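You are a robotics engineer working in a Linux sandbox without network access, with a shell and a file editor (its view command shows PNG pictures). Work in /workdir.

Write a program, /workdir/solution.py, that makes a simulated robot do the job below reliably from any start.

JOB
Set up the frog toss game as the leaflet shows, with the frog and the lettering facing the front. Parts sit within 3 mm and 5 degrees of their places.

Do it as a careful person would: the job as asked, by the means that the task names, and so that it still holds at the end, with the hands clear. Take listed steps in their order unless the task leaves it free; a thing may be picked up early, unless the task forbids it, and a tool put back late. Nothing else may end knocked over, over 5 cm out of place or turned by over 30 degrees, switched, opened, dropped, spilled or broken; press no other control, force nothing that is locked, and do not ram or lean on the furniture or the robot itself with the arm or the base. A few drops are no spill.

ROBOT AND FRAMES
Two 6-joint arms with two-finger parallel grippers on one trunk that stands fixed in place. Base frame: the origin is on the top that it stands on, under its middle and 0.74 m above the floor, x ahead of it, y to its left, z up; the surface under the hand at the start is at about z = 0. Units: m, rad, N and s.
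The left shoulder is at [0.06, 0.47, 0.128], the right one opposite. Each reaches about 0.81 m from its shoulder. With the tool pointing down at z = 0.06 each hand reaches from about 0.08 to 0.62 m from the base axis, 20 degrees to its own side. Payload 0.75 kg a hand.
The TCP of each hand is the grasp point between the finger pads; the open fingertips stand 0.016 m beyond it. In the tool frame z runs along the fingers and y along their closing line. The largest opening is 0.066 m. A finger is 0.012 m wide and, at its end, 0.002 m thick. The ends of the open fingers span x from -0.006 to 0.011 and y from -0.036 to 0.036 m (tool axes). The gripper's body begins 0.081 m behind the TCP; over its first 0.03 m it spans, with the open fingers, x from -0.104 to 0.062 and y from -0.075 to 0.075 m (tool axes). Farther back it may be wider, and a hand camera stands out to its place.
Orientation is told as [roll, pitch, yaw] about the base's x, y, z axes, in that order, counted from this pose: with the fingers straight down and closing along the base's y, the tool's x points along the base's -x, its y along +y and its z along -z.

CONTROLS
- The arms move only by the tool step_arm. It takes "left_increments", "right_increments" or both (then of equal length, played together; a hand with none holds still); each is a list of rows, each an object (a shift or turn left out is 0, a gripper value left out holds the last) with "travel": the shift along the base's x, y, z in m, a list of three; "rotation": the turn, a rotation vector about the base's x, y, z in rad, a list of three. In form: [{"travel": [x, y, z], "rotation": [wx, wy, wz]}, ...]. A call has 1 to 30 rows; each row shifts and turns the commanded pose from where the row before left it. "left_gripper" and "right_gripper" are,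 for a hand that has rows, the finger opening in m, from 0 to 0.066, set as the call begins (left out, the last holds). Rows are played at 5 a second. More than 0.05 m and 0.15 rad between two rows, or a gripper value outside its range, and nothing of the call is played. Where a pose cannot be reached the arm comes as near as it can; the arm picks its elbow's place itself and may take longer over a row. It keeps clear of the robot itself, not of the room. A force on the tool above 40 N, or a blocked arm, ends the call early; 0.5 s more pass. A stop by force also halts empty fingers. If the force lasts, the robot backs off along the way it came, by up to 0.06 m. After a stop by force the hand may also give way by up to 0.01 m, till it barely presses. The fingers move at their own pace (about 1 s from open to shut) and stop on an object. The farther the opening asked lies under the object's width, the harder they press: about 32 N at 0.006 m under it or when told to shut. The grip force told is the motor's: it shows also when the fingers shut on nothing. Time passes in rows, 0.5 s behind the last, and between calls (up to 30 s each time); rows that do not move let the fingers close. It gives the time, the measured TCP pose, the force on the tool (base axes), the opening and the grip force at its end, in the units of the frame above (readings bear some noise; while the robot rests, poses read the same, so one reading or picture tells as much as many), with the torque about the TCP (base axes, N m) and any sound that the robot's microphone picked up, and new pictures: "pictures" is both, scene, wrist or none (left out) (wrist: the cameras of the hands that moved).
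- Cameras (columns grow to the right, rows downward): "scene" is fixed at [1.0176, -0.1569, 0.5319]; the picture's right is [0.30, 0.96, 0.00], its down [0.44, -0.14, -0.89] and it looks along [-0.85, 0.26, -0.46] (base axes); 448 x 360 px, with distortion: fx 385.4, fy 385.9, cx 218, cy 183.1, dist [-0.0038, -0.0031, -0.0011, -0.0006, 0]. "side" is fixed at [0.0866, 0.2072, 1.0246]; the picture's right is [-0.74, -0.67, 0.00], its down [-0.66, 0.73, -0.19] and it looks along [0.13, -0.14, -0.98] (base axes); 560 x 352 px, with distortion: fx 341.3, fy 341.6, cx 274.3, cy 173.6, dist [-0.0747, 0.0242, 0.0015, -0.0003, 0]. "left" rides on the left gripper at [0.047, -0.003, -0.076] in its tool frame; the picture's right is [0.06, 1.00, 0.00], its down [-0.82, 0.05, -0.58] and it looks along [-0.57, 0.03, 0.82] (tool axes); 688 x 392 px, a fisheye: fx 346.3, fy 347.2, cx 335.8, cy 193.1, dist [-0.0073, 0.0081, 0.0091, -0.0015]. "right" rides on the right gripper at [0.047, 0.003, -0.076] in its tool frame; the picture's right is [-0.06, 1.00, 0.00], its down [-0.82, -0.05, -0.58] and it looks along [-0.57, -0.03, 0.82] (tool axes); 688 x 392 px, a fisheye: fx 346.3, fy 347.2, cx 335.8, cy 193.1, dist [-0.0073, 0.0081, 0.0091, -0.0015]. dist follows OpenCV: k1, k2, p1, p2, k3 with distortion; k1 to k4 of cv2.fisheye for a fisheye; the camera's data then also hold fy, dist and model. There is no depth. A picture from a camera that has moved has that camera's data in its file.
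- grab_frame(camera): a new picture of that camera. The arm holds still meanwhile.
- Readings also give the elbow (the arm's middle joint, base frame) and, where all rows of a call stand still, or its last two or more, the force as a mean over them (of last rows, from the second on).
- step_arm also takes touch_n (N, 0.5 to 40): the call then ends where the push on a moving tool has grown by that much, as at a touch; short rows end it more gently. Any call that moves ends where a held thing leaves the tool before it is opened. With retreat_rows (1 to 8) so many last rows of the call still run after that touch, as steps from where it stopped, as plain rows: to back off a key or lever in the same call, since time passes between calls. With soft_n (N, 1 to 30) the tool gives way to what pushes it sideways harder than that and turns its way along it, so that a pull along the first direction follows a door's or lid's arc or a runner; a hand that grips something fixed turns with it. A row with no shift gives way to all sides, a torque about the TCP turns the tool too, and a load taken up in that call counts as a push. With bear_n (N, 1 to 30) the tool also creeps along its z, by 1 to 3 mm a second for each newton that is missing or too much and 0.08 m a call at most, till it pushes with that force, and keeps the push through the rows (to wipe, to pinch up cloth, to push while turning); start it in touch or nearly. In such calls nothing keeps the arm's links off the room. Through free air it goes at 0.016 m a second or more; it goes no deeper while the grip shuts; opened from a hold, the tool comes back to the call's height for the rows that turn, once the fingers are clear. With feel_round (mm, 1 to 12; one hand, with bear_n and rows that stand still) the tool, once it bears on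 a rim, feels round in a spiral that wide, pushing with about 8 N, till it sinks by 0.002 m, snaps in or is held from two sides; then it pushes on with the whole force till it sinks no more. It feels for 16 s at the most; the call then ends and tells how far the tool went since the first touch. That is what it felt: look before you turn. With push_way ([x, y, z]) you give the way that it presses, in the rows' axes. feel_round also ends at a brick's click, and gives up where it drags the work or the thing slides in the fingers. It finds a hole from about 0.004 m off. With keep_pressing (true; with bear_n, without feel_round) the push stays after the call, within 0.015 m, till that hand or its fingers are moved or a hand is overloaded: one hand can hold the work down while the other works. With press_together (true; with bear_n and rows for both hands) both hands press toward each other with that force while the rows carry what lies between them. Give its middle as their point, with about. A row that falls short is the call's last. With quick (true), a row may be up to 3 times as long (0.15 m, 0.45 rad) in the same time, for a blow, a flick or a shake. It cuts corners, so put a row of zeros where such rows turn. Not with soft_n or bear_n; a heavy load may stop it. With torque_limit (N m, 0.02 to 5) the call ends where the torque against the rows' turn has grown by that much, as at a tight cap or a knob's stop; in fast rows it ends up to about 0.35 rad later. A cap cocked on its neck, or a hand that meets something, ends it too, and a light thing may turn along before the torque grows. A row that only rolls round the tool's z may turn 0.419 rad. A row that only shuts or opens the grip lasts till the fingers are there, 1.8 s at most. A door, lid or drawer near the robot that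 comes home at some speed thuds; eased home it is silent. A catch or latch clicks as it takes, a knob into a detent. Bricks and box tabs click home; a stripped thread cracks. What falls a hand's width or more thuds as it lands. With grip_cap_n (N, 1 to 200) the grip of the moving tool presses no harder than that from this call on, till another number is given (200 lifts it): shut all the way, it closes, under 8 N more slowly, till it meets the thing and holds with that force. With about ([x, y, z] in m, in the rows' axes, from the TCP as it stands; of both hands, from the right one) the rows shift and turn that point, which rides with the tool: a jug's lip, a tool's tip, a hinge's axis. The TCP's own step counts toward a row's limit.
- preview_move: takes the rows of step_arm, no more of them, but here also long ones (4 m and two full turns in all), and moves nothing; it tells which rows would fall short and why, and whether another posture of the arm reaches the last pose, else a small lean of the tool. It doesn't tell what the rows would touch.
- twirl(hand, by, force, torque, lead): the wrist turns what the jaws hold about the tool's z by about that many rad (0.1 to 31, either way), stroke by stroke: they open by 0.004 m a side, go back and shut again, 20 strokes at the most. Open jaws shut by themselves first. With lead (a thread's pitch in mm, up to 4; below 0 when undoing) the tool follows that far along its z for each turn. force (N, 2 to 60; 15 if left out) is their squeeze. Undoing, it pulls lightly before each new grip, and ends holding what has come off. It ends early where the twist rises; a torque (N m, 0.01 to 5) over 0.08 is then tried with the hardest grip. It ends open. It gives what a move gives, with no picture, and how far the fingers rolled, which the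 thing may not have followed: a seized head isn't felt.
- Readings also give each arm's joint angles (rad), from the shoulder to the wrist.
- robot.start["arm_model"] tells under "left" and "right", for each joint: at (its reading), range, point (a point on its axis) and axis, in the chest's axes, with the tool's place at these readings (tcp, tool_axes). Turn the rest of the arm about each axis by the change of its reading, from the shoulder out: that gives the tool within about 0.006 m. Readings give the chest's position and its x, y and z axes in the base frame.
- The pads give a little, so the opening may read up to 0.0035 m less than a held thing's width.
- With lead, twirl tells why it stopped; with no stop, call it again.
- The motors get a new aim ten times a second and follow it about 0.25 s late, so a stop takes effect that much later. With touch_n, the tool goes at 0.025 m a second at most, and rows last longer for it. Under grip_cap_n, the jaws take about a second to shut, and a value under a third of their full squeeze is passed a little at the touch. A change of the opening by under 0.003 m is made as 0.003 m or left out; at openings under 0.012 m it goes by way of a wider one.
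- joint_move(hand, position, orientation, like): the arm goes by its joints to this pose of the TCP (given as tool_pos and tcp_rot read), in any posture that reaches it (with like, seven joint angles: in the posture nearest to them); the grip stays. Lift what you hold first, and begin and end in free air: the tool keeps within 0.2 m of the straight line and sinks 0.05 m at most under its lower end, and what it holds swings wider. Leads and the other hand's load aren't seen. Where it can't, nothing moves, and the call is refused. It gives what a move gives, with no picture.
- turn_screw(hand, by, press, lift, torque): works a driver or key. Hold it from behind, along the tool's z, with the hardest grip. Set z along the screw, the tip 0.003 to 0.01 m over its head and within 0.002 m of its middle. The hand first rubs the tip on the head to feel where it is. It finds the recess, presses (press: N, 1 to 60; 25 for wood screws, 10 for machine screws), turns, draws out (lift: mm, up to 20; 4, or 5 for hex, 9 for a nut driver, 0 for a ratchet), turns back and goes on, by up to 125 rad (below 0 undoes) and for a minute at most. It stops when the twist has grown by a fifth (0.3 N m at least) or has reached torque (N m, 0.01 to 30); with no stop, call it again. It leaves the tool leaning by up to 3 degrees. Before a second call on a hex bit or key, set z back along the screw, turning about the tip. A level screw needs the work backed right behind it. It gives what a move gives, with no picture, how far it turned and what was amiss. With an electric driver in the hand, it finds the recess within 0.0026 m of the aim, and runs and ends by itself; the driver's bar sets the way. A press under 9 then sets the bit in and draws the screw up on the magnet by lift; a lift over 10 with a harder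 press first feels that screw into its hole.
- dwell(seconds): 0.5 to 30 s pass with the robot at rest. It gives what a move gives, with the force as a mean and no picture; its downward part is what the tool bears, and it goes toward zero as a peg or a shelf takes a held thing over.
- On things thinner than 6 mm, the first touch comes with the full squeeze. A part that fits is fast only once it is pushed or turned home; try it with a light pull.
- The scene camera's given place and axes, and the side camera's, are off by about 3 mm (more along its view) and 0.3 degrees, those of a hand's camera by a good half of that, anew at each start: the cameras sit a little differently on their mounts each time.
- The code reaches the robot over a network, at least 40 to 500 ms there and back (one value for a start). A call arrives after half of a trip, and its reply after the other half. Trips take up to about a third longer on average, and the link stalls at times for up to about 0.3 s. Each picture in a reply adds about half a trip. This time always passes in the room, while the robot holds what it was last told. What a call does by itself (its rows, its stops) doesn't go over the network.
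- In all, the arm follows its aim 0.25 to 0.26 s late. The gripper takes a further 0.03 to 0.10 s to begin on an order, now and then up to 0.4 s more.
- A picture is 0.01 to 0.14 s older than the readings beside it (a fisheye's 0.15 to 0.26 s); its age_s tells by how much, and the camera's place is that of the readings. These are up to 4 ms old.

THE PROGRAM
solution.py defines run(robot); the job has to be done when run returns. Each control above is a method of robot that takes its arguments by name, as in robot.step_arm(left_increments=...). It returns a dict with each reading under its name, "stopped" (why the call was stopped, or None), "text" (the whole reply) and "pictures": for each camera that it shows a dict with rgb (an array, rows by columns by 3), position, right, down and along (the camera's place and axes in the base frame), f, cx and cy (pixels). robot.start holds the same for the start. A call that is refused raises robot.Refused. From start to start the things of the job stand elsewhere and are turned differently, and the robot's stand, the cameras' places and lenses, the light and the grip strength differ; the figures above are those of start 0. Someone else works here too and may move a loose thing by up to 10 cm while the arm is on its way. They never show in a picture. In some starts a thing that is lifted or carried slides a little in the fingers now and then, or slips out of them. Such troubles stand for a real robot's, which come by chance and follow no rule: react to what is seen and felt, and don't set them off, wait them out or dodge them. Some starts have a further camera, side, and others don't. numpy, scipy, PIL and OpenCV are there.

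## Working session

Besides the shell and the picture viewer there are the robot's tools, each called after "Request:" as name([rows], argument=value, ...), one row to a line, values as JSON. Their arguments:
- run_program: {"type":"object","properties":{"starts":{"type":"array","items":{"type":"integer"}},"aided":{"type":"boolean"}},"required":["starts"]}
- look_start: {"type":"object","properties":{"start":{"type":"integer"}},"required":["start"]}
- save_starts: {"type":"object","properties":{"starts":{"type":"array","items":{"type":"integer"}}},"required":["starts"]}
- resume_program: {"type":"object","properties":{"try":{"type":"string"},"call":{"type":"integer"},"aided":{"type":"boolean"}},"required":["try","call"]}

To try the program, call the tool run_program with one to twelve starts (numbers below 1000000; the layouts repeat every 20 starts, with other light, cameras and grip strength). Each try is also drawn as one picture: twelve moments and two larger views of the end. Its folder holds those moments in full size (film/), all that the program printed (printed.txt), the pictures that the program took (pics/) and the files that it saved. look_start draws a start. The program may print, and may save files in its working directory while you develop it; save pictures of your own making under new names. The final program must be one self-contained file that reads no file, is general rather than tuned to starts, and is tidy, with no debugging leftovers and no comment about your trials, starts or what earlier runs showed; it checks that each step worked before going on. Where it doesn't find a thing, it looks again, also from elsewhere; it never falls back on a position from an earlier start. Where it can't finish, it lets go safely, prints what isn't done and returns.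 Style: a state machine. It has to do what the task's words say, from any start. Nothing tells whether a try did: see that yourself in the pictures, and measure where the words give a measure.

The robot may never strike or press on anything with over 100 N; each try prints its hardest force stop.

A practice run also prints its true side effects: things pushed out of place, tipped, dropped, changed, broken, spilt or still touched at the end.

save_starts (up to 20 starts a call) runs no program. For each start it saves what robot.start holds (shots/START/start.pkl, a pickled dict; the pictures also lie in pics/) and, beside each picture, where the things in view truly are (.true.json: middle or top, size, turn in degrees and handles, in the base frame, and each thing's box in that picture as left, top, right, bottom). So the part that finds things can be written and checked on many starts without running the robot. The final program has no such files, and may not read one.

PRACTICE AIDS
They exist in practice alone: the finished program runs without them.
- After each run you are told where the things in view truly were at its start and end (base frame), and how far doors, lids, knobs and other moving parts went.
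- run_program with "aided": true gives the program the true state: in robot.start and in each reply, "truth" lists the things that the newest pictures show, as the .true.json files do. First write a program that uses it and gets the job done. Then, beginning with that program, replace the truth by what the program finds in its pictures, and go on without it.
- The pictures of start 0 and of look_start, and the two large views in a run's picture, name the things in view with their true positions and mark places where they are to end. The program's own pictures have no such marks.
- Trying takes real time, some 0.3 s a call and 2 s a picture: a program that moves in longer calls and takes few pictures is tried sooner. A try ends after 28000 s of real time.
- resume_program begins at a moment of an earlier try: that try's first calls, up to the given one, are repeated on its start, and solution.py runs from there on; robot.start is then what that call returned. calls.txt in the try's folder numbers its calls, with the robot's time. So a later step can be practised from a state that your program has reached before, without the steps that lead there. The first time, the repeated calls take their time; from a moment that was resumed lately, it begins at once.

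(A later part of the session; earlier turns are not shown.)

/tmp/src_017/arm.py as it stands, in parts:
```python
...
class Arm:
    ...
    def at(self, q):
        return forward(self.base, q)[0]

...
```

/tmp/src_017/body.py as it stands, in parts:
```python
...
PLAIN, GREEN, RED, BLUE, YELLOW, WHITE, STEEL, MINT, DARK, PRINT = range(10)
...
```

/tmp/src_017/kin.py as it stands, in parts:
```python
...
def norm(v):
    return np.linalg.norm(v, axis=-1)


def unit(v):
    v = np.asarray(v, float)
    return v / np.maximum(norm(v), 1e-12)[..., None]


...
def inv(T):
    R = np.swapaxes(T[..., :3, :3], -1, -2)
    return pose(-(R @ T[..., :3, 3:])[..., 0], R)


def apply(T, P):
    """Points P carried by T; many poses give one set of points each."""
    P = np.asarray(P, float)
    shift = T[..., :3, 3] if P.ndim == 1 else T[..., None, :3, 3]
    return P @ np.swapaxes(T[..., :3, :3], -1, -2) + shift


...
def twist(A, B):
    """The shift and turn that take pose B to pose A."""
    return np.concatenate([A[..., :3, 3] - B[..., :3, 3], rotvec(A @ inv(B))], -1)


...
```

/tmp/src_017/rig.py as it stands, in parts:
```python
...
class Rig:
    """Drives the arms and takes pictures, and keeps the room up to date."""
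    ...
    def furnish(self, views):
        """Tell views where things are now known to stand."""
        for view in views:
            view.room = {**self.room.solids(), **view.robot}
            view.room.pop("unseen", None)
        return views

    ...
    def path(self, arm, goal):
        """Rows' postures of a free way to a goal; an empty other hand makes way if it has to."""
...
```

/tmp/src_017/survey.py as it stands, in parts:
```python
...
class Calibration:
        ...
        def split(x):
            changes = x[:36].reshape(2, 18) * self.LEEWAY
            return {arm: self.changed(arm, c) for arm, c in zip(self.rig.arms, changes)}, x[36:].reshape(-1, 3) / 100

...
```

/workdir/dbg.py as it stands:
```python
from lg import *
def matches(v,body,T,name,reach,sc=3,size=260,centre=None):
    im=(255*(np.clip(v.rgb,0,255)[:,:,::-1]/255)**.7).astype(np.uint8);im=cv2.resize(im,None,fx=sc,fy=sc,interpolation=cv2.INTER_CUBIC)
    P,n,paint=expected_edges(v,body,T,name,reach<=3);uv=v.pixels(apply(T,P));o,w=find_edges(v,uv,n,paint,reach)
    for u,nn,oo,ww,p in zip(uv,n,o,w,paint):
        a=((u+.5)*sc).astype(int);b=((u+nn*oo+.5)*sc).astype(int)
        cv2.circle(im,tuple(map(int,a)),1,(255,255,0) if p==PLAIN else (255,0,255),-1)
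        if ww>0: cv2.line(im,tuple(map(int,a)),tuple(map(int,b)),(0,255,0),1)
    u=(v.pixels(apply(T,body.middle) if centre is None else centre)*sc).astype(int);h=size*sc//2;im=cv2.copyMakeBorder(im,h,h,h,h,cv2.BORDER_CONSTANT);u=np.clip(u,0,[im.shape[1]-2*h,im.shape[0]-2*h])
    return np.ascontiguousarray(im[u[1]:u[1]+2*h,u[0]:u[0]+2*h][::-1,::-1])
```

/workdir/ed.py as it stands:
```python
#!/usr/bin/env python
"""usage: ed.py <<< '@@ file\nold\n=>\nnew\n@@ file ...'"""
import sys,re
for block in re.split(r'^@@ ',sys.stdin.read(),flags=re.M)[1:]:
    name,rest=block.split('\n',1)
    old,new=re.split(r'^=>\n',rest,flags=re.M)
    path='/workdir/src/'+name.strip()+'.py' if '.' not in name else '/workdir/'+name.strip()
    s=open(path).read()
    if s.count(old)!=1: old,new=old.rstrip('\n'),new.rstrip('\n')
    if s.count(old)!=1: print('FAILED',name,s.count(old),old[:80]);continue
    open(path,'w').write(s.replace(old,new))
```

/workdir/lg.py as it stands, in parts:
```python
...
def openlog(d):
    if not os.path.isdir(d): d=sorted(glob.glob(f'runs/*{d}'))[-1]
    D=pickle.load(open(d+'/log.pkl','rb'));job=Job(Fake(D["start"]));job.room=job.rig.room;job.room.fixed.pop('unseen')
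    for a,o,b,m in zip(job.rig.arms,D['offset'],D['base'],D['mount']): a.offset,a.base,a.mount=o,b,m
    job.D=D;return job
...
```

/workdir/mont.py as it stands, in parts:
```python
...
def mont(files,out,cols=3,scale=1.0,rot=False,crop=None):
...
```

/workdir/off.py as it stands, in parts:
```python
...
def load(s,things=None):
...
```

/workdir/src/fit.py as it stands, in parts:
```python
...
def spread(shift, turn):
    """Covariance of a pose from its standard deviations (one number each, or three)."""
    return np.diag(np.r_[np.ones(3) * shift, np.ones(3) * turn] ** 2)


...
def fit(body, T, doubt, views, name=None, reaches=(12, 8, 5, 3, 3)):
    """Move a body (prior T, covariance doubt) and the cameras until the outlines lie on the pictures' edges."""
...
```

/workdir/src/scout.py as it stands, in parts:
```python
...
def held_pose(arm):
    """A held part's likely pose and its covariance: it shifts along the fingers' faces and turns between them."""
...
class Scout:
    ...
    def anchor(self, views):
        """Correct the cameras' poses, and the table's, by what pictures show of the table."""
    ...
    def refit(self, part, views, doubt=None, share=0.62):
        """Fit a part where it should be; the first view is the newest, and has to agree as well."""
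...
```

```bash
cd /workdir && cat > t2.py <<'E'
from dbg import *
ims=[];last=[];Rig.note=lambda s,*a:last.append(a)
for a in sys.argv[1:]:
    s,k=a.split(':');k=int(k);job=openlog('017_start'+s);L=job.D['log']
    vs=[at(job,j) for j in range(k-2,k+1)][::-1];vs[0].doubt=spread(.0003,.0015);name=' '.join(vs[0].tag.split()[1:]);p=job.room.things[name]
    r=fit(p.body,p.T,spread(.004,.1),job.rig.furnish(vs),name);print(a,r.share,r.matched,r.expected,(1e3*twist(r.T,p.T)).round(1))
    ims.append(matches(vs[0],p.body,p.T,name,20,sc=1,size=400))
    for v,c in zip(vs,r.cameras): v.camera=c;ims.append(matches(v,p.body,r.T,name,3,sc=1,size=400))
mont(ims,'v/a.png',cols=4)
E
OMP_NUM_THREADS=1 python t2.py 1:121 11:121 11:160 6:102
```

```text
1:121 0.6910112359550562 [ 4 33 86] [38 41 99] [  0.4   1.7  -3.5 -12.5  -1.2  -1.9]
11:121 0.6184738955823293 [19 61 74] [97 66 86] [ 1.4  2.8  0.6 -3.  -3.2  4.2]
11:160 0.5981308411214953 [62 92 38] [ 73 132 116] [  2.1   2.7  -0.8  24.3 -18.8  10.7]
6:102 0.6652173913043479 [43 64 46] [102  72  56] [-4.   5.6 -2.2  1.4  7.1 12.7]
```

View /workdir/v/a.png

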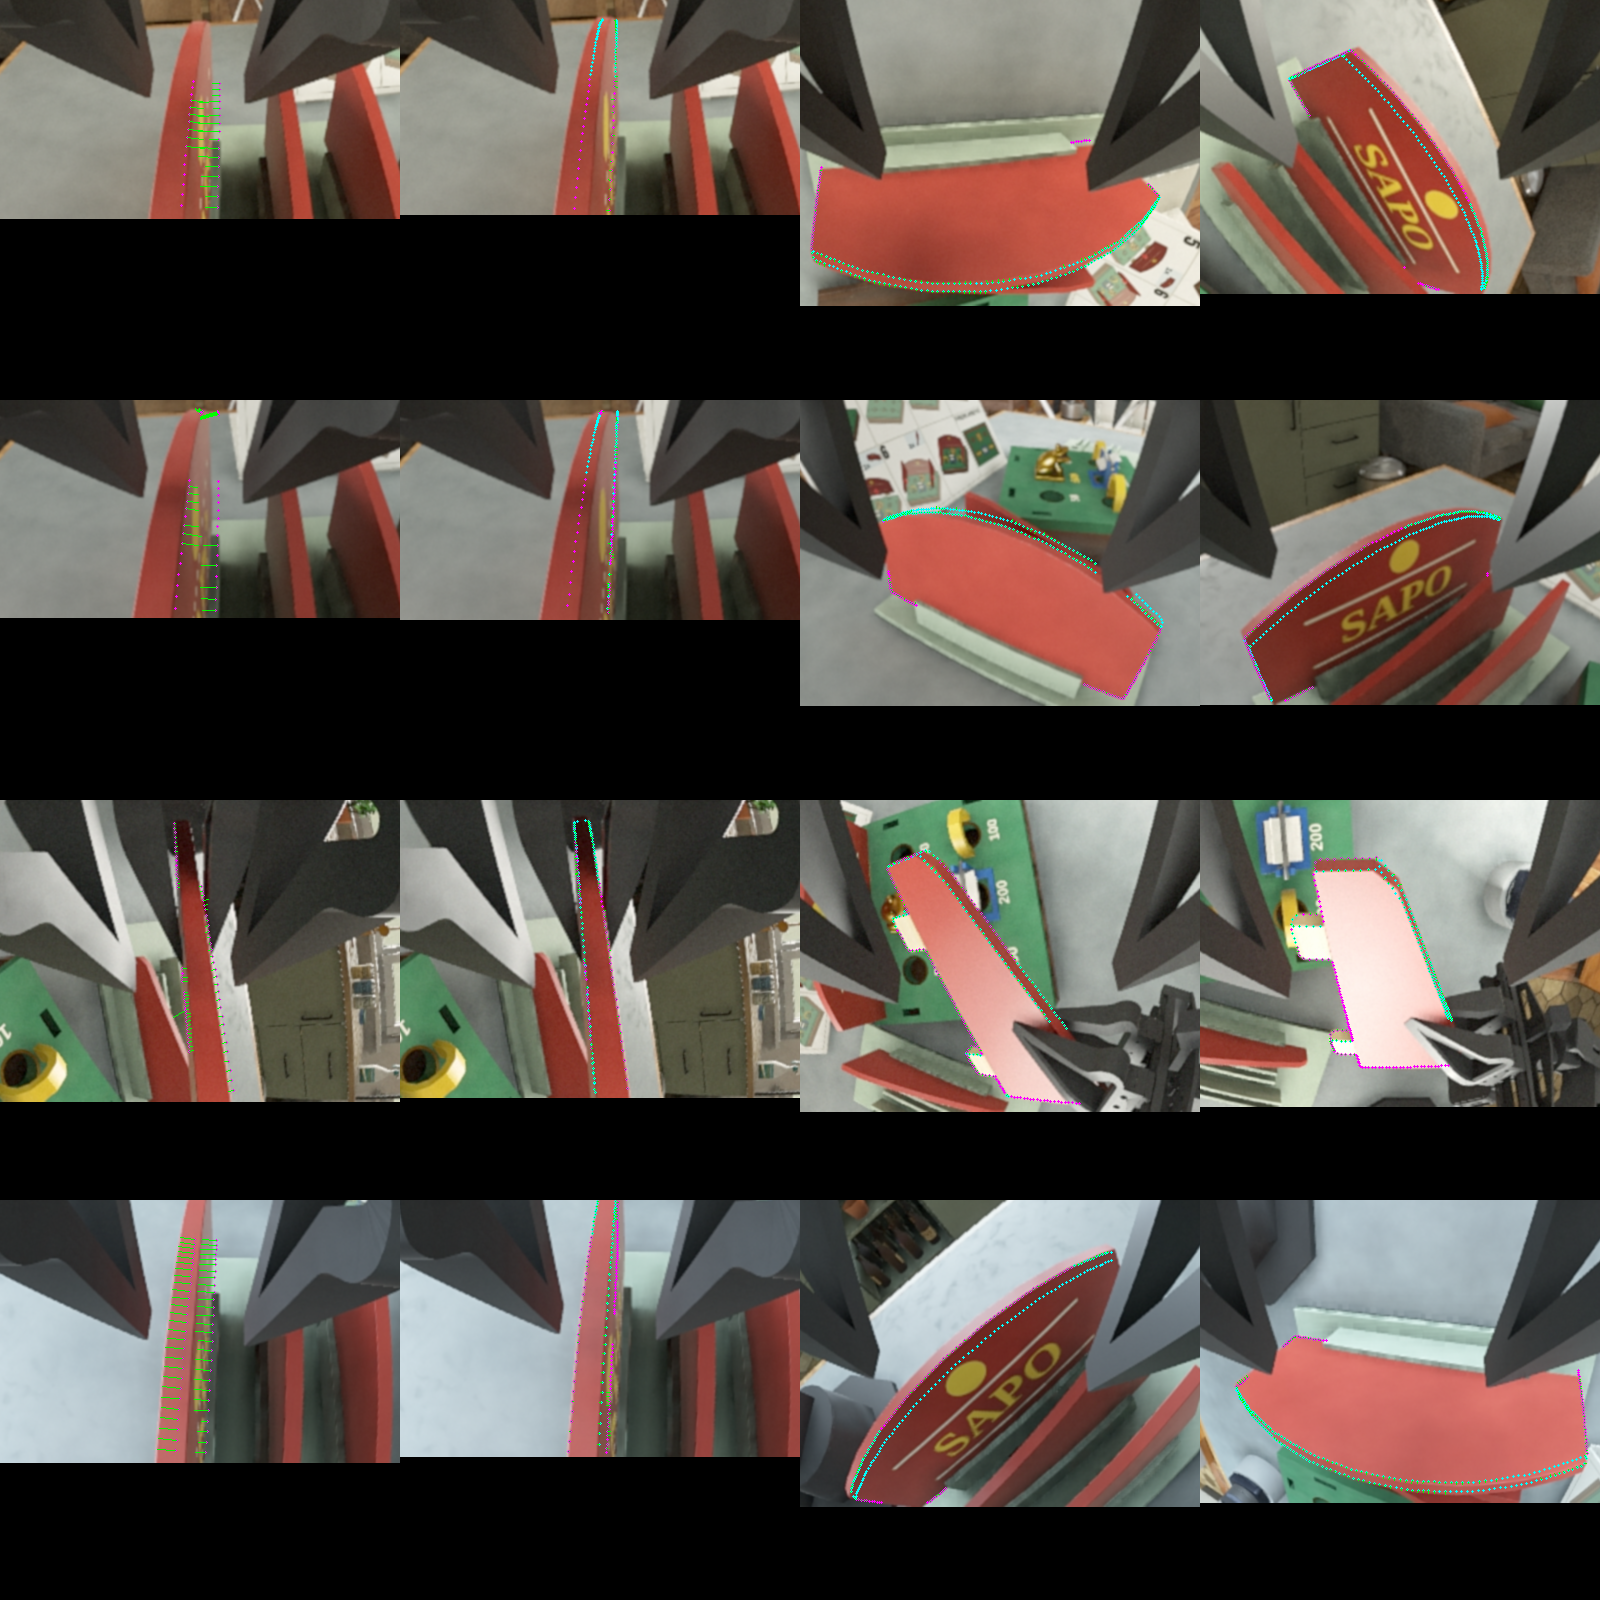

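```bash
cd /workdir && cat > t3.py <<'E'
import cv2,glob,numpy as np
r=[]
for f in sorted(glob.glob('shots/*/pics/*left.png')+glob.glob('shots/*/pics/*right.png')):
    im=cv2.GaussianBlur(cv2.imread(f)[:,:,::-1].astype(np.float32),(0,0),.7)+6
    m=np.log(im[...,0]*im[...,2]/im[...,1]**2);ok=(im.min(-1)>130)&(np.abs(m)<.2)
    if ok.sum()>500: r.append((np.median(m[ok]),np.percentile(m[ok],98),np.median(np.log(im[...,0]/im[...,1])[ok]),*np.median(im[ok],0)))
np.set_printoptions(precision=3,suppress=True,linewidth=200)
r=np.array(r);print(np.sort(r[:,0]));print(np.sort(r[:,1]));print(np.sort(r[:,2]));print(np.sort(r[:,4]))
E
python t3.py
```

```text
[-0.111 -0.11  -0.098 -0.098 -0.087 -0.086 -0.085 -0.083 -0.08  -0.08  -0.077 -0.077 -0.073 -0.068 -0.067 -0.065 -0.063 -0.063 -0.063 -0.063 -0.061 -0.061 -0.061 -0.06  -0.059 -0.059 -0.055 -0.053
 -0.052 -0.051 -0.05  -0.045 -0.041 -0.041 -0.037 -0.036 -0.029 -0.028 -0.026 -0.024]
[-0.058 -0.052 -0.049 -0.045 -0.034 -0.032 -0.029 -0.023 -0.023 -0.018 -0.016 -0.016 -0.014 -0.012 -0.009 -0.006 -0.006 -0.005 -0.004 -0.003 -0.003 -0.002 -0.001 -0.001  0.001  0.002  0.007  0.007
  0.009  0.01   0.011  0.012  0.016  0.016  0.024  0.034  0.041  0.05   0.059  0.108]
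[-0.112 -0.107 -0.105 -0.099 -0.098 -0.088 -0.071 -0.07  -0.069 -0.068 -0.065 -0.061 -0.057 -0.054 -0.054 -0.053 -0.05  -0.048 -0.045 -0.038 -0.034 -0.032 -0.032 -0.031 -0.028 -0.022 -0.019 -0.018
 -0.016 -0.013 -0.013 -0.009 -0.008 -0.007 -0.003  0.001  0.001  0.005  0.008  0.009]
[151.083 158.292 163.88  177.007 178.267 180.101 180.406 181.522 183.841 189.619 191.105 191.374 191.512 194.621 195.426 195.752 198.381 199.591 204.567 204.809 205.066 206.794 208.605 208.639
 208.671 210.797 213.07  214.251 215.344 217.694 218.877 219.159 219.477 219.741 224.459 226.998 227.963 228.654 231.031 232.859]
```

```bash
cd /workdir && cat > e3.py <<'E'
# walls: find-refit, then pre-grasp refit
from lg import *
last=[];Rig.note=lambda s,*a:last.append(a)
R=[]
for d in sorted(glob.glob('runs/01[67]_start*')+glob.glob('runs/%s_start*'%(sys.argv[1] if len(sys.argv)>1 else 'x'))):
    if not os.path.exists(d+'/log.pkl'): continue
    job=openlog(d);L=job.D['log']
    if 'first hoop' not in L[0]['things']: continue
    for k in range(3,len(L)):
        t=L[k]['tag'].split()
        if len(t)<2 or t[-1]!='wall': continue
        name=' '.join(t[1:]);p=job.room.things[name];own=L[k]['load'][L[k]['side']=='right']
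        if t[0]=='pick' and not own and L[k-1]['tag'].split()[0]=='find' and L[k-2]['tag'].split()[0]=='find':
            v0=at(job,k);vs=[at(job,k-1),at(job,k-2)];at(job,k-1)
            if p.T is None: continue
            ok1=job.scout.refit(p,vs);r1=[a for a in last if a[0]=='refit'][-1];T1=p.T
            v0.doubt=spread(.0003,.0015)
            ok=job.scout.refit(p,[v0]+vs,spread(.004,.1));r=[a for a in last if a[0]=='refit'][-1]
            top=apply(inv(T1),apply(p.T,[[0,0,p.body.high[2]-.02]]))[0,1]*1e3
            R.append((d[6:8]+'_'+d.split('start')[1]+':%d'%k,ok1,r1[2],ok,r[2],r[3][0]/max(r[4][0],1),r[4][0],top))
print(len(R),'find fail',[x[0] for x in R if not x[1]],'share',np.sort([x[2] for x in R])[:6],np.mean([x[2] for x in R]))
print('pre fail',[x[0] for x in R if not x[3]],'share',np.sort([x[4] for x in R])[:6],np.mean([x[4] for x in R]),'newest',np.sort([x[5] for x in R])[:8],'n',np.sort([x[6] for x in R])[:4])
print('lateral',np.sort(np.abs([x[7] for x in R]))[::-1][:12].round(1),[x[0] for x in R if abs(x[7])>3])
E
OMP_NUM_THREADS=1 python e3.py
./ed.py <<'E'
@@ fit
        v = (np.log(r / np.maximum(g, b)) - 0.3) / 0.5
=>
        # The lacquer turns pink where it mirrors a lamp.
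        pink = np.minimum((np.log(r * b / g ** 2) - 0.02) / 0.12, (r - 130) / 40) * (r > g)
        v = np.maximum((np.log(r / np.maximum(g, b)) - 0.3) / 0.5, pink)
E
OMP_NUM_THREADS=1 python e3.py;  OMP_NUM_THREADS=1 python e2.py 017 wall
```

```text
40 find fail ['17_11:160', '17_11:173', '17_13:140'] share [0.54 0.55 0.61 0.62 0.72 0.72] 0.8467220328676657
pre fail ['17_1:121', '17_10:204', '17_11:121', '17_11:124', '17_11:160', '17_12:120', '17_6:102'] share [0.53 0.6  0.61 0.62 0.62 0.64] 0.8259793236295885 newest [0.   0.11 0.2  0.35 0.42 0.44 0.48 0.59] n [ 0 16 35 36]
lateral [9.  5.5 2.6 2.2 2.1 1.1 1.  1.  1.  0.9 0.8 0.7] ['17_12:117', '17_13:99']
40 find fail [] share [0.84 0.84 0.85 0.85 0.85 0.86] 0.9298509960296005
pre fail ['17_11:121', '17_11:124', '17_12:117', '17_12:120'] share [0.55 0.63 0.67 0.69 0.71 0.75] 0.8793954932254955 newest [0.   0.29 0.3  0.43 0.49 0.49 0.52 0.54] n [ 0 16 33 35]
lateral [2.1 1.1 1.  1.  0.9 0.9 0.9 0.8 0.8 0.7 0.7 0.6] []
pre wall 33 fail [('11', 124), ('12', 120), ('t6', 102)] share [0.58 0.6  0.73 0.76] newest [0.   0.24 0.38 0.45 0.51] n [ 0 33 35]
ins wall 48 fail [] share [0.85 0.86 0.87] moved>2 [('t1', 132, np.float64(2.1)), ('t1', 155, np.float64(2.8)), ('10', 122, np.float64(2.0)), ('11', 133, np.float64(2.6)), ('11', 135, np.float64(6.9)), ('13', 105, np.float64(2.6)), ('13', 107, np.float64(4.5)), ('13', 126, np.float64(4.1)), ('13', 150, np.float64(9.4))] slid: rejected 0 wrong [ 1.6  2.3 12.3 12.4] of 96
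```

```bash
cd /workdir && cat > t2.py <<'E'
from dbg import *
ims=[];last=[];Rig.note=lambda s,*a:last.append(a)
for a in sys.argv[1:]:
    s,k=a.split(':');k=int(k);job=openlog(s if '_' in s else '017_start'+s);L=job.D['log']
    vs=[at(job,j) for j in range(k-2,k+1)][::-1];vs[0].doubt=spread(.0003,.0015);name=' '.join(vs[0].tag.split()[1:]);p=job.room.things[name]
    job.scout.refit(p,vs[1:])
    r=fit(p.body,p.T,spread(.004,.1),job.rig.furnish(vs),name);print(a,r.share,r.matched,r.expected,(1e3*twist(r.T,p.T)).round(1))
    ims.append(matches(vs[0],p.body,p.T,name,20,sc=2,size=250))
    vs[0].camera=r.cameras[0];ims.append(matches(vs[0],p.body,r.T,name,3,sc=2,size=250))
mont(ims,'v/a.png',cols=4)
E
OMP_NUM_THREADS=1 python t2.py 11:121 11:124 12:117 12:120 6:102 1:121
```

```text
11:121 0.7617021276595745 [42 63 74] [95 64 76] [ 0.7  0.5 -0.   2.5 -2.7  0.3]
11:124 0.5598705501618123 [60 71 42] [124 119  66] [  1.6   6.6   2.5  56.8 -16.4  14.3]
12:117 0.6585365853658537 [35 65 89] [116  68 103] [-0.4  3.9 -1.7 20.4  1.1 -1.3]
12:120 0.7093023255813954 [ 31 106  46] [ 99 108  51] [-0.5  1.6 -1.1  8.5 -1.5 -1.5]
6:102 0.6150943396226415 [49 72 42] [88 97 80] [-3.1  7.7  2.6 62.2 26.9 11.9]
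1:121 0.9455445544554455 [66 42 83] [72 44 86] [ 0.9 -0.5  0.5  0.8 -2.8 -0.3]
```

View /workdir/v/a.png

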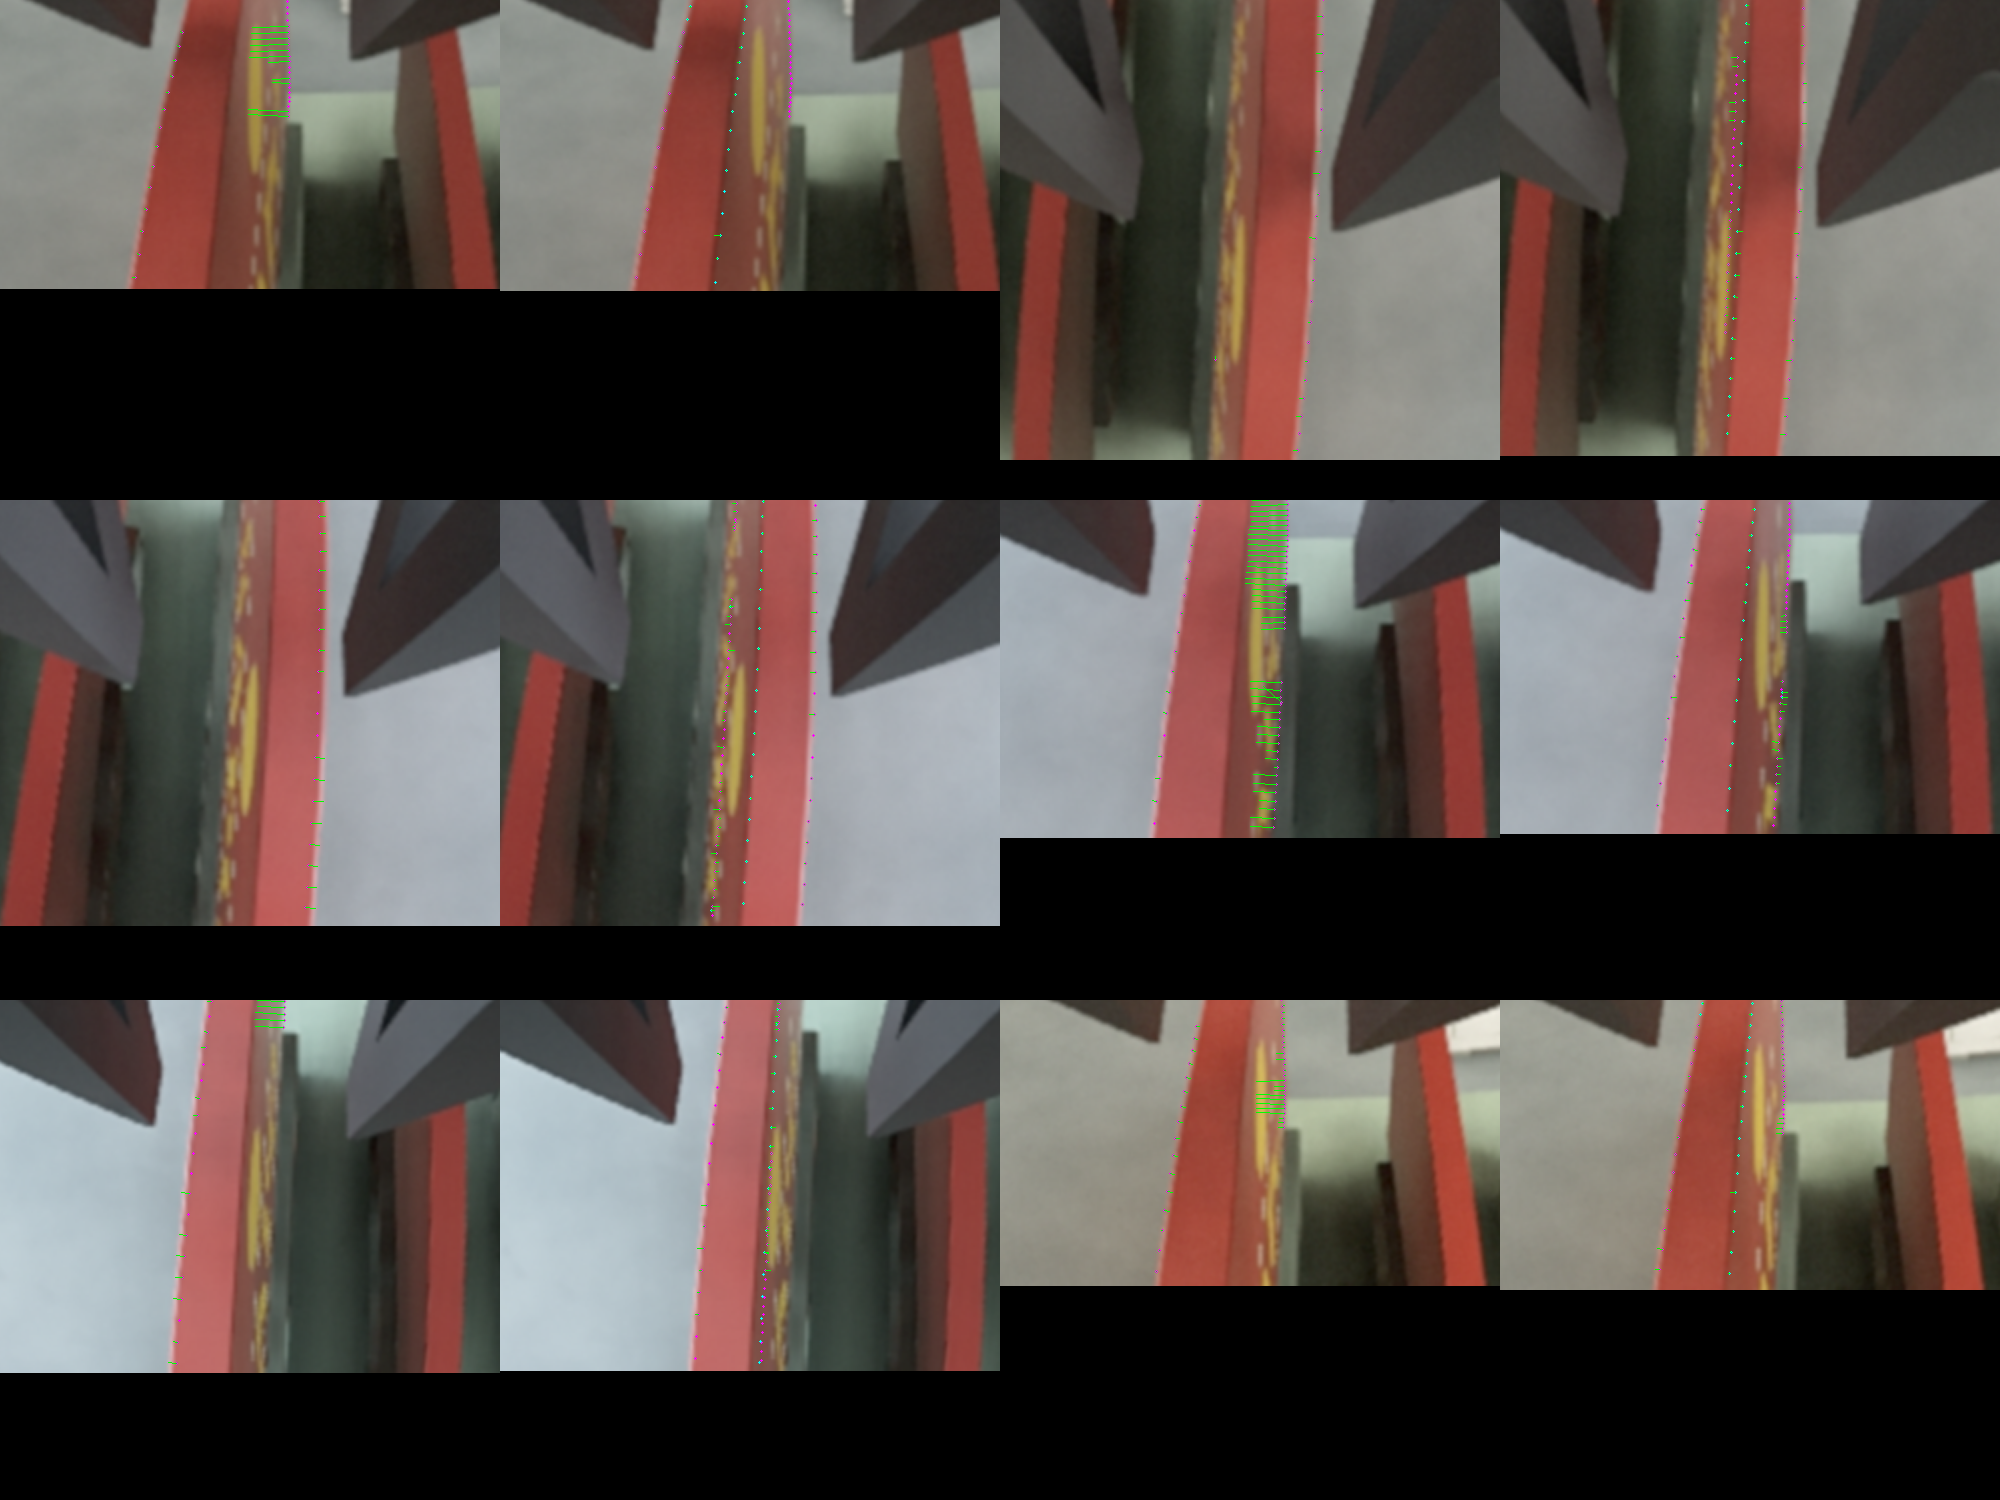

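```bash
cd /workdir && ./ed.py <<'E'
@@ body
        # Red lacquer that faces up turns white at a glancing angle, so the outline there has no sure colour.
        face = np.where(one[keep, None], e[:, 6:9], e[:, 9:12])
        glancing = (e[:, 12] == RED) & (face[:, 2] > 0.5) & (np.abs(np.sum(face * unit(sight), 1) + 0.33) < 0.28)
=>
        # Red lacquer turns pale at a glancing angle, most where it faces up, so the outline there has no sure colour.
        face = np.where(one[keep, None], e[:, 6:9], e[:, 9:12])
        slant = -np.sum(face * unit(sight), 1)
        glancing = (e[:, 12] == RED) & (slant > 0.01) & (slant < np.where(face[:, 2] > 0.5, GL, 0.15))
E
for g in 0.61 0.4 0.15; do sed -i "s/face\[:, 2\] > 0.5, [A-Z0-9.]*, 0.15/face[:, 2] > 0.5, $g, 0.15/" src/body.py; echo $g; OMP_NUM_THREADS=1 python e3.py & OMP_NUM_THREADS=1 python e2.py 017 wall | grep ins; wait; done
```

```text
0.61
ins wall 48 fail [] share [0.85 0.86 0.87] moved>2 [('t1', 132, np.float64(2.1)), ('t1', 155, np.float64(2.8)), ('11', 133, np.float64(2.5)), ('11', 135, np.float64(6.9)), ('13', 105, np.float64(2.7)), ('13', 107, np.float64(4.4)), ('13', 126, np.float64(4.1)), ('13', 150, np.float64(9.4))] slid: rejected 0 wrong [ 0.8  1.   1.6  2.3 12.3 12.4] of 96
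40 find fail [] share [0.84 0.84 0.85 0.86 0.86 0.88] 0.9318488985873167
pre fail [] share [0.79 0.81 0.82 0.83 0.84 0.84] 0.912902585280688 newest [0.   0.45 0.51 0.57 0.59 0.67 0.67 0.68] n [ 0 14 16 16]
lateral [2.1 1.4 1.1 1.1 1.  1.  0.9 0.9 0.9 0.8 0.8 0.7] []
0.4
ins wall 48 fail [] share [0.7  0.73 0.75] moved>2 [('t1', 132, np.float64(2.1)), ('t1', 155, np.float64(2.8)), ('11', 133, np.float64(2.6)), ('11', 135, np.float64(6.9)), ('13', 105, np.float64(2.6)), ('13', 107, np.float64(4.4)), ('13', 126, np.float64(4.1)), ('13', 150, np.float64(3.5))] slid: rejected 2 wrong [0.9 1.6 2.3] of 96
40 find fail [] share [0.85 0.86 0.86 0.87 0.87 0.88] 0.9328895082733963
pre fail [] share [0.8  0.82 0.83 0.85 0.86 0.87] 0.9242003654570261 newest [0.46 0.67 0.7  0.71 0.71 0.71 0.77 0.78] n [22 24 28 31]
lateral [2.1 1.5 1.1 1.1 1.  1.  0.9 0.8 0.8 0.8 0.7 0.7] []
0.15
ins wall 48 fail [] share [0.7  0.73 0.75] moved>2 [('t1', 132, np.float64(2.3)), ('t1', 155, np.float64(2.8)), ('11', 133, np.float64(2.6)), ('11', 135, np.float64(6.9)), ('13', 105, np.float64(2.6)), ('13', 107, np.float64(4.4)), ('13', 126, np.float64(4.1)), ('13', 150, np.float64(3.2))] slid: rejected 0 wrong [0.8 1.  2.2 3.1] of 96
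40 find fail [] share [0.85 0.86 0.86 0.87 0.88 0.89] 0.9342539499926674
pre fail ['17_1:145'] share [0.73 0.81 0.83 0.85 0.87 0.87] 0.9249864977671614 newest [0.22 0.65 0.71 0.72 0.74 0.79 0.8  0.82] n [39 39 45 50]
lateral [2.1 1.5 1.3 1.  1.  0.9 0.9 0.8 0.8 0.7 0.7 0.7] []
```

```bash
cd /workdir && sed -i "s/face\[:, 2\] > 0.5, [A-Z0-9.]*, 0.15/face[:, 2] > 0.5, 0.4, 0.15/" src/body.py && cat > t4.py <<'E'
from dbg import *
ims=[];last=[];Rig.note=lambda s,*a:last.append(a)
for a in sys.argv[1:]:
    s,k=a.split(':');k=int(k);job=openlog(s if '_' in s else '017_start'+s);L=job.D['log']
    vs=[at(job,k-1),at(job,k)];name=' '.join(vs[0].tag.split()[1:]);p=job.room.things[name];job.scout.anchor(vs)
    T,d=held_pose(vs[1].arm);r=fit(p.body,T,d,job.rig.furnish(vs),name);print(a,r.share,r.matched,r.expected,(1e3*twist(r.T,T)).round(1),(1e3*twist(r.T,job.table.T@min(p.places,key=lambda P:norm((job.table.T@P-r.T)[:3,3])))).round(1))
    for v,c,sc,sz in zip(vs,r.cameras,(2,1),(300,400)): v.camera=c;ims.append(matches(v,p.body,r.T,name,3,sc=sc,size=sz))
mont(ims[::2]+ims[1::2],'v/a.png',cols=len(ims)//2)
E
OMP_NUM_THREADS=1 python t4.py 13:150 11:135 13:107
```

```text
13:150 0.46774193548387094 [34 53] [122  64] [  0.7   2.8   0.8  40.  -25.3  -6.6] [ -0.1  -6.8  13.  -38.8 -15.4  22.8]
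11:135 0.9668874172185431 [137   9] [141  10] [-1.6  4.  -0.8 46.9 19.4 -0.8] [ 0.1 -0.3 15.9 32.5  3.3 14.4]
13:107 0.9797979797979798 [157  37] [160  38] [-0.4  3.1 -0.5 29.9  4.9  1.1] [  0.8  -2.3  18.9   1.4 -14.7  -0.3]
```

View /workdir/v/a.png

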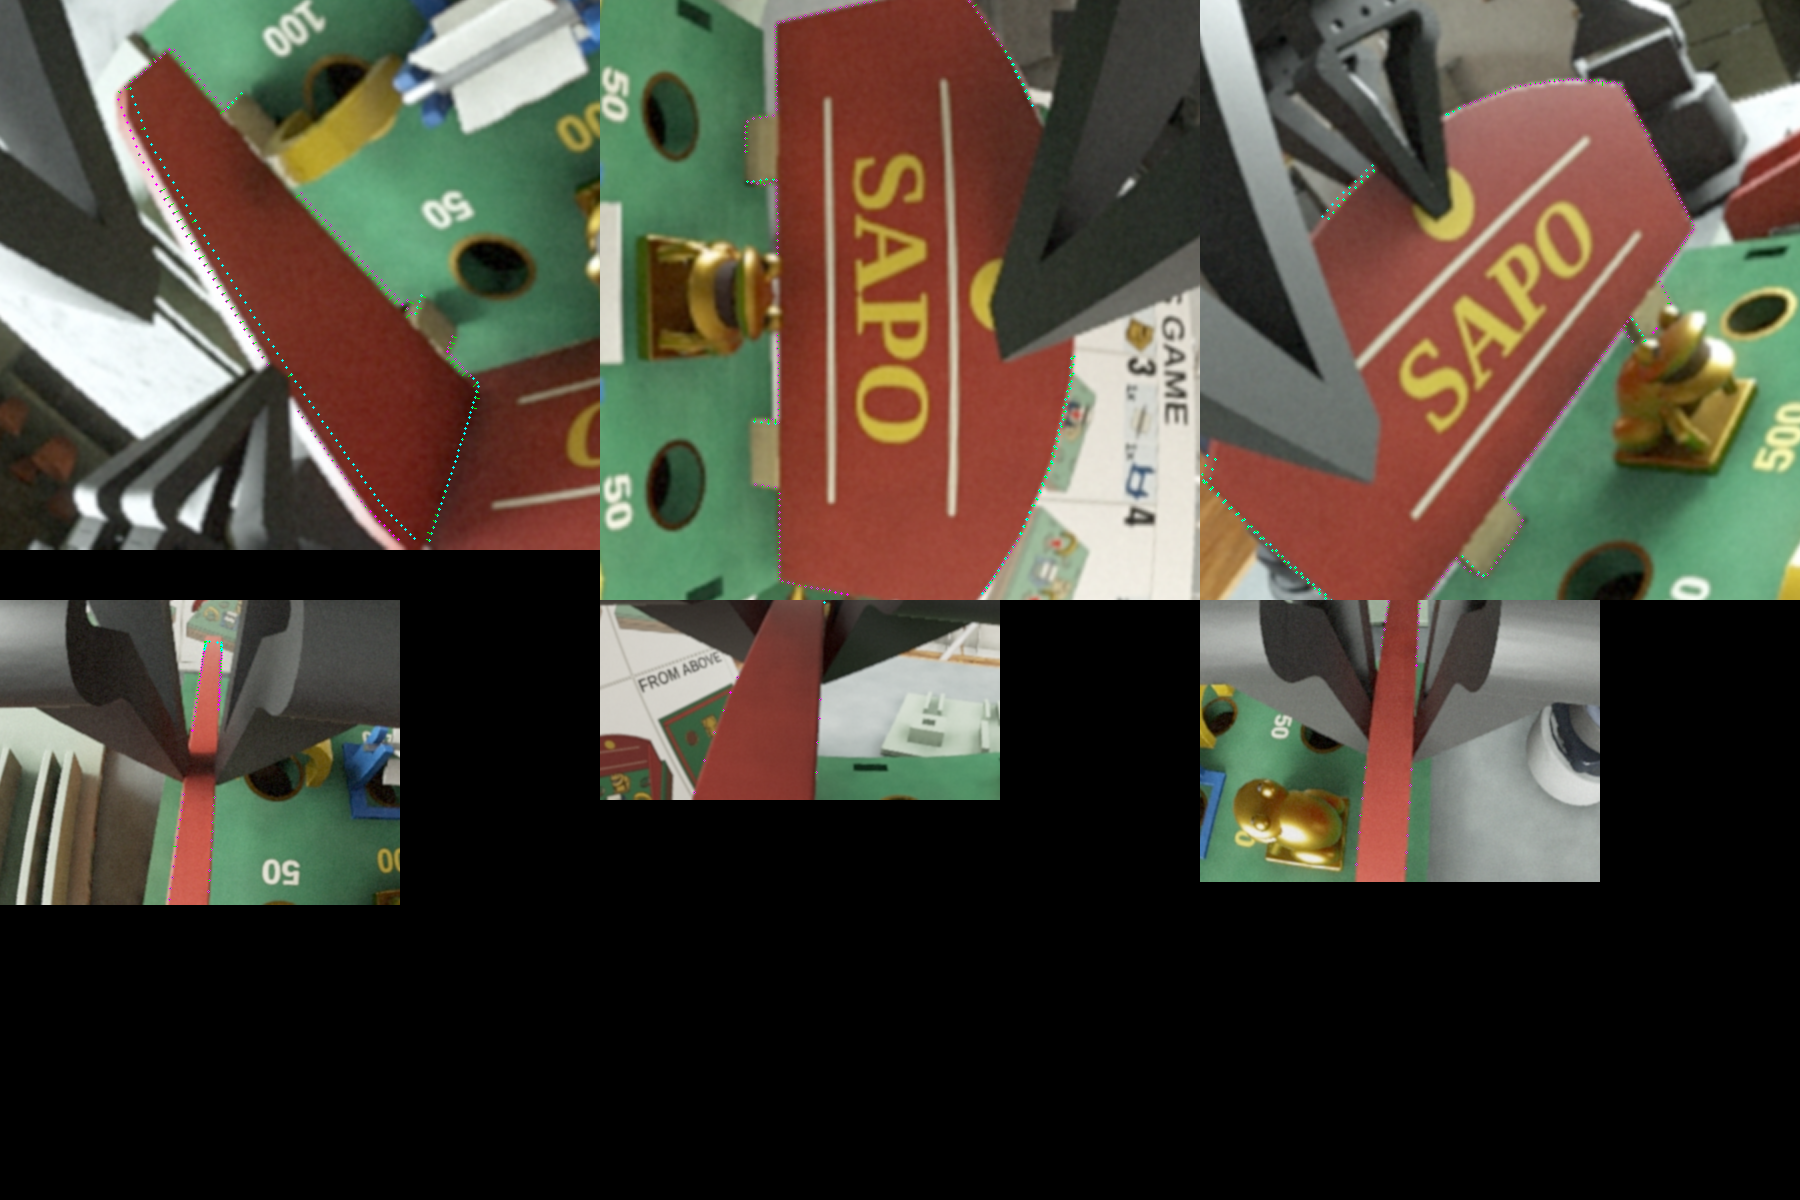

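```bash
cd /workdir && cp src/fit.py /tmp/fit_a.py && ./ed.py <<'E'
@@ fit
        # The lacquer turns pink where it mirrors a lamp.
        pink = np.minimum((np.log(r * b / g ** 2) - 0.02) / 0.12, (r - 130) / 40) * (r > g)
        v = np.maximum((np.log(r / np.maximum(g, b)) - 0.3) / 0.5, pink)
=>
        # The lacquer turns pink and then white where it mirrors a lamp.
        pink = np.minimum((np.log(r * b / g ** 2) - 0.02) / 0.12, (r - 130) / 40) * (r > g)
        white = np.minimum((r - 235) / 20, 0.7) * (r > g - 1)
        v = np.max([(np.log(r / np.maximum(g, b)) - 0.3) / 0.5, pink, white], axis=0)
E
OMP_NUM_THREADS=1 python e3.py & OMP_NUM_THREADS=1 python e2.py 017 wall | grep ins; wait; OMP_NUM_THREADS=1 python t4.py 13:150 13:148 13:161
python - <<'E'
import pickle,cv2,numpy as np
D=pickle.load(open('/workdir/runs/017_start13/log.pkl','rb'));im=cv2.imdecode(D['log'][149]['jpg'],1).astype(int)
m=im.min(-1)>225
print(np.unique((im[m][:,0]-im[m][:,1]),return_counts=True))
E
```

```text
ins wall 48 fail [] share [0.75 0.82 0.83] moved>2 [('t1', 132, np.float64(2.1)), ('t1', 155, np.float64(2.8)), ('11', 133, np.float64(2.6)), ('11', 135, np.float64(6.9)), ('13', 105, np.float64(2.6)), ('13', 107, np.float64(4.4)), ('13', 126, np.float64(4.1)), ('13', 150, np.float64(9.5))] slid: rejected 0 wrong [0.9 1.6 2.3] of 96
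40 find fail [] share [0.85 0.86 0.87 0.87 0.88 0.88] 0.9376226203506315
pre fail [] share [0.8  0.82 0.83 0.85 0.86 0.87] 0.9267601344548115 newest [0.46 0.67 0.7  0.71 0.71 0.71 0.77 0.8 ] n [22 24 28 31]
lateral [2.1 1.5 1.1 1.1 1.  1.  0.9 0.8 0.8 0.8 0.7 0.7] []
13:150 0.8449197860962567 [101  57] [125  62] [ 0.5  0.8  6.2  3.5 -2.6  2.2] [ -0.2  -8.9  18.4 -75.    7.5  32.2]
13:148 0.8674033149171271 [102  55] [122  59] [ 0.1 -0.3  0.9 -3.7  4.2  3.6] [ 0.3 -1.  21.7  1.4  2.1 -0.6]
13:161 0.8994082840236687 [97 55] [108  61] [-0.2 -0.5  0.  -9.1  0.7  6. ] [ 0.1 -0.5 10.2  9.6 -2.4  0.1]
(array([-20, -19, -18, -17, -16, -15, -14, -13, -12, -11, -10,  -9,  -8,
        -7,  -6,  -5,  -4,  -3,  -2,  -1,   0,   1,   2,   3,   4,   5,
         6,   7,   8,   9,  10,  11,  12,  13,  14,  15,  16,  17,  20]), array([   1,    4,   15,   33,   88,  104,  173,  338,  743, 1053, 1161,
        927,  755,  594,  491,  391,  347,  370,  413,  361,  512,   77,
         32,   36,   34,   30,   29,   22,   22,   29,   10,   19,    7,
          9,   10,    6,    3,    4,    1]))
```

```bash
cd /workdir && cat src/survey.py; cat runs/017_start*/notes.txt | grep " table " | awk '{print $5, $6, $7, $8}' | sort -n | head -12; grep -n -B3 -A25 "no longer where" runs/017_start10/notes.txt | cut -c1-170 | head -90
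```

```text
# ---------------------------------------------------------------- calibrating the arms on the game table

class Calibration:
    """Finds, from pictures of the table, its place and how each arm differs from its drawing."""

    PICTURES = 6
    # How far off these may be: the joints' readings, the shoulder's pose, the camera's pose on the hand.
    LEEWAY = np.repeat([0.03, 0.003, 0.0045, 0.0004, 0.002], [6, 3, 3, 3, 3])

    def __init__(self, rig):
        self.rig, self.table = rig, rig.room.things["game table"]
        self.sightings, self.places, self.views = [], [], []
        self.mounts = {}

    def run(self):
        rig = self.rig
        first = {arm: rig.robot.start["pictures"][arm.side]["rgb"] for arm in rig.arms}
        for arm in rig.arms:
            arm.find_mount([first[arm]])
            self.mounts[arm] = arm.mount
        self.add(rig.view(rig.arms[0], first[rig.arms[0]]))
        for arm in rig.arms:
            rig.take_aim(arm)
        for arm in rig.arms:
            rig.park(rig.room.other(arm))
            self.look_round(arm)
        for view in self.views:
            view.camera, view.doubt = view.arm.at(view.reading + view.arm.offset) @ view.arm.mount, spread(0.001, 0.004)
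        return self.views

    def look_round(self, arm):
        """Take pictures of the table from postures that differ as much as they can."""
        pictures, used = [], [arm.q]

        def liking(toward, Q):
            novelty = norm((Q[:, None] - used) * [2, 1.5, 1.5, 1, 1, 0.5]).min(1)
            return 0.6 * np.minimum(novelty, 2) + 0.8 * np.minimum(toward[:, 2], 0.8)

        for _ in range(2 * self.PICTURES):
            T = flat(0.3, 0.05, 0, TOP) if self.table.T is None else self.table.T
            points = apply(T, TABLE.cloth[::53] + 0.003 * UP)
            view = self.rig.observe(arm, points, (0.26, 0.32), liking)
            if view is None:
                break
            pictures.append(view.rgb)
            used.append(arm.q)
            self.add(view)
            if sum(s[0] is arm for s in self.sightings) >= self.PICTURES:
                arm.mount = self.mounts[arm]
                arm.find_mount(pictures)
                self.mounts[arm] = arm.mount
                self.adopt(*self.solve(self.sightings, self.places)[1:])
                return
        raise Trouble(f"the {arm.side} hand did not get to see the game table")

    def add(self, view):
        view.room, view.doubt = view.robot, spread(1e-5, 1e-5)
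        self.views.append(view)
        found = search_table(view)
        if found is None:
            return
        view.doubt = spread(0.01, 0.03)
        found = fit(TABLE, found, spread(1e-5, 1e-5), [view], reaches=(3, 3))
        weight = np.linalg.cholesky(np.linalg.inv(0.35 * found.covariance[6:, 6:] + spread(0.0003, 0.001))).T
        seen = (view.arm, view.reading, inv(found.T) @ found.cameras[0], weight)
        # The table stands where it stood, unless the picture is much better explained by a new place.
        options = [(self.places + [(*found.T[:2, 3], yaw_of(found.T))], 60)] + [(self.places, 0)] * bool(self.places)
        results = []
        for places, price in options:
            sightings = self.sightings + [(*seen, len(places) - 1)]
            cost, models, places = self.solve(sightings, places)
            results.append((cost + price, sightings, models, places))
        _, self.sightings, models, places = min(results, key=lambda result: result[0])
        self.adopt(models, places)

    def changed(self, arm, change):
        """Joint offsets, shoulder pose and camera mount."""
        return change[:6], moved(arm.drawn_base, change[6:9], change[9:12]), pose(change[12:15], rot(change[15:])) @ self.mounts[arm]

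    def solve(self, sightings, places):
        """The cost, each arm's model and the table's places that fit the sightings best."""
        whose, readings, cameras, weights, where = (np.array(column) for column in zip(*sightings))

        def split(x):
            changes = x[:36].reshape(2, 18) * self.LEEWAY
            return {arm: self.changed(arm, c) for arm, c in zip(self.rig.arms, changes)}, x[36:].reshape(-1, 3) / 100

        def misfit(x):
            models, places = split(x)
            seen = np.array([flat(*place, TOP) for place in places])[where] @ cameras
            reckoned = seen.copy()
            for arm, (offset, base, mount) in models.items():
                reckoned[whose == arm] = forward(base, readings[whose == arm] + offset)[0] @ mount
            return np.r_[x[:36], (weights @ twist(reckoned, seen)[..., None]).ravel()]

        result = least_squares(misfit, np.r_[np.zeros(36), 100 * np.ravel(places)], xtol=1e-5, ftol=1e-5)
        return (2 * result.cost, *split(result.x))

    def adopt(self, models, places):
        self.places = list(places)
        self.table.T = flat(*places[-1], TOP)
        for arm, model in models.items():
            arm.goal = arm.goal + model[0] - arm.offset
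            arm.offset, arm.base, arm.mount = model


def search_table(view, near=(0.28, 0.06), share=0.8):
    """Where a view shows the game table, or None."""
    round_it = np.arange(-0.18, 0.19, 0.04)
    seeds = planar(near[0] + round_it, near[1] + round_it, np.arange(24) * np.pi / 12, TOP)
    poses, _ = search([(GREEN, TABLE.cloth)], seeds, np.array([0.02, 0.02, 0.012, 0.06, 0.06, 0.12]), [view], 0.007, ["game table"])
    best = max((fit(TABLE, T, spread(0.02, 0.1), [view], "game table") for T in poses), key=lambda f: f.share)
    return best.T if best.good(share, 100) else None
the game table is
the game table was
the game table was
the game table was
the game table was
the game table was
the game table was
the game table was
the game table was
the game table was
0.547 [19 33] [0.2
0.667 [11 31] [0.3
261- 795 c346 p159 refit first side wall 0.851 [48 32] [54 40] [-0.4 1.1 -0.9 26.0 8.4 4.1]
262- 795 c346 p159 probe [-2.2 -0.9 6.6 -1.9 -0.9 5.7] [33.5 10.4 -2.0] F [1.0 -6.0 2.6]
263- 799 c349 p161 table 0.547 [19 33] [0.2 0.2 -0.0 0.0 0.0 0.4]
264: 799 c349 p161 TROUBLE the game table is no longer where it was
265- 799 c349 p161 STATE recover first side wall
266- 803 c350 p161 STATE find_table first side wall
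267- 820 c354 p164 TROUBLE the game table was not found
268- 820 c354 p164 STATE recover first side wall
269- 825 c355 p164 STATE find_table first side wall
270- 846 c359 p167 TROUBLE the game table was not found
271- 846 c359 p167 STATE recover first side wall
272- 846 c359 p167 STATE find_table first side wall
273- 871 c363 p170 TROUBLE the game table was not found
274- 871 c363 p170 STATE recover first side wall
275- 871 c363 p170 STATE find_table first side wall
276- 893 c367 p173 TROUBLE the game table was not found
277- 893 c367 p173 STATE recover first side wall
278- 893 c367 p173 STATE find_table first side wall
279- 912 c371 p176 TROUBLE the game table was not found
280- 912 c371 p176 STATE recover first side wall
281- 912 c371 p176 STATE find_table first side wall
282- 929 c375 p179 TROUBLE the game table was not found
283- 929 c375 p179 STATE recover first side wall
284- 929 c375 p179 STATE find_table first side wall
285- 948 c379 p182 TROUBLE the game table was not found
286- 948 c379 p182 STATE recover first side wall
287- 948 c379 p182 STATE find_table first side wall
288- 966 c383 p185 TROUBLE the game table was not found
289- 966 c383 p185 STATE recover first side wall
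```

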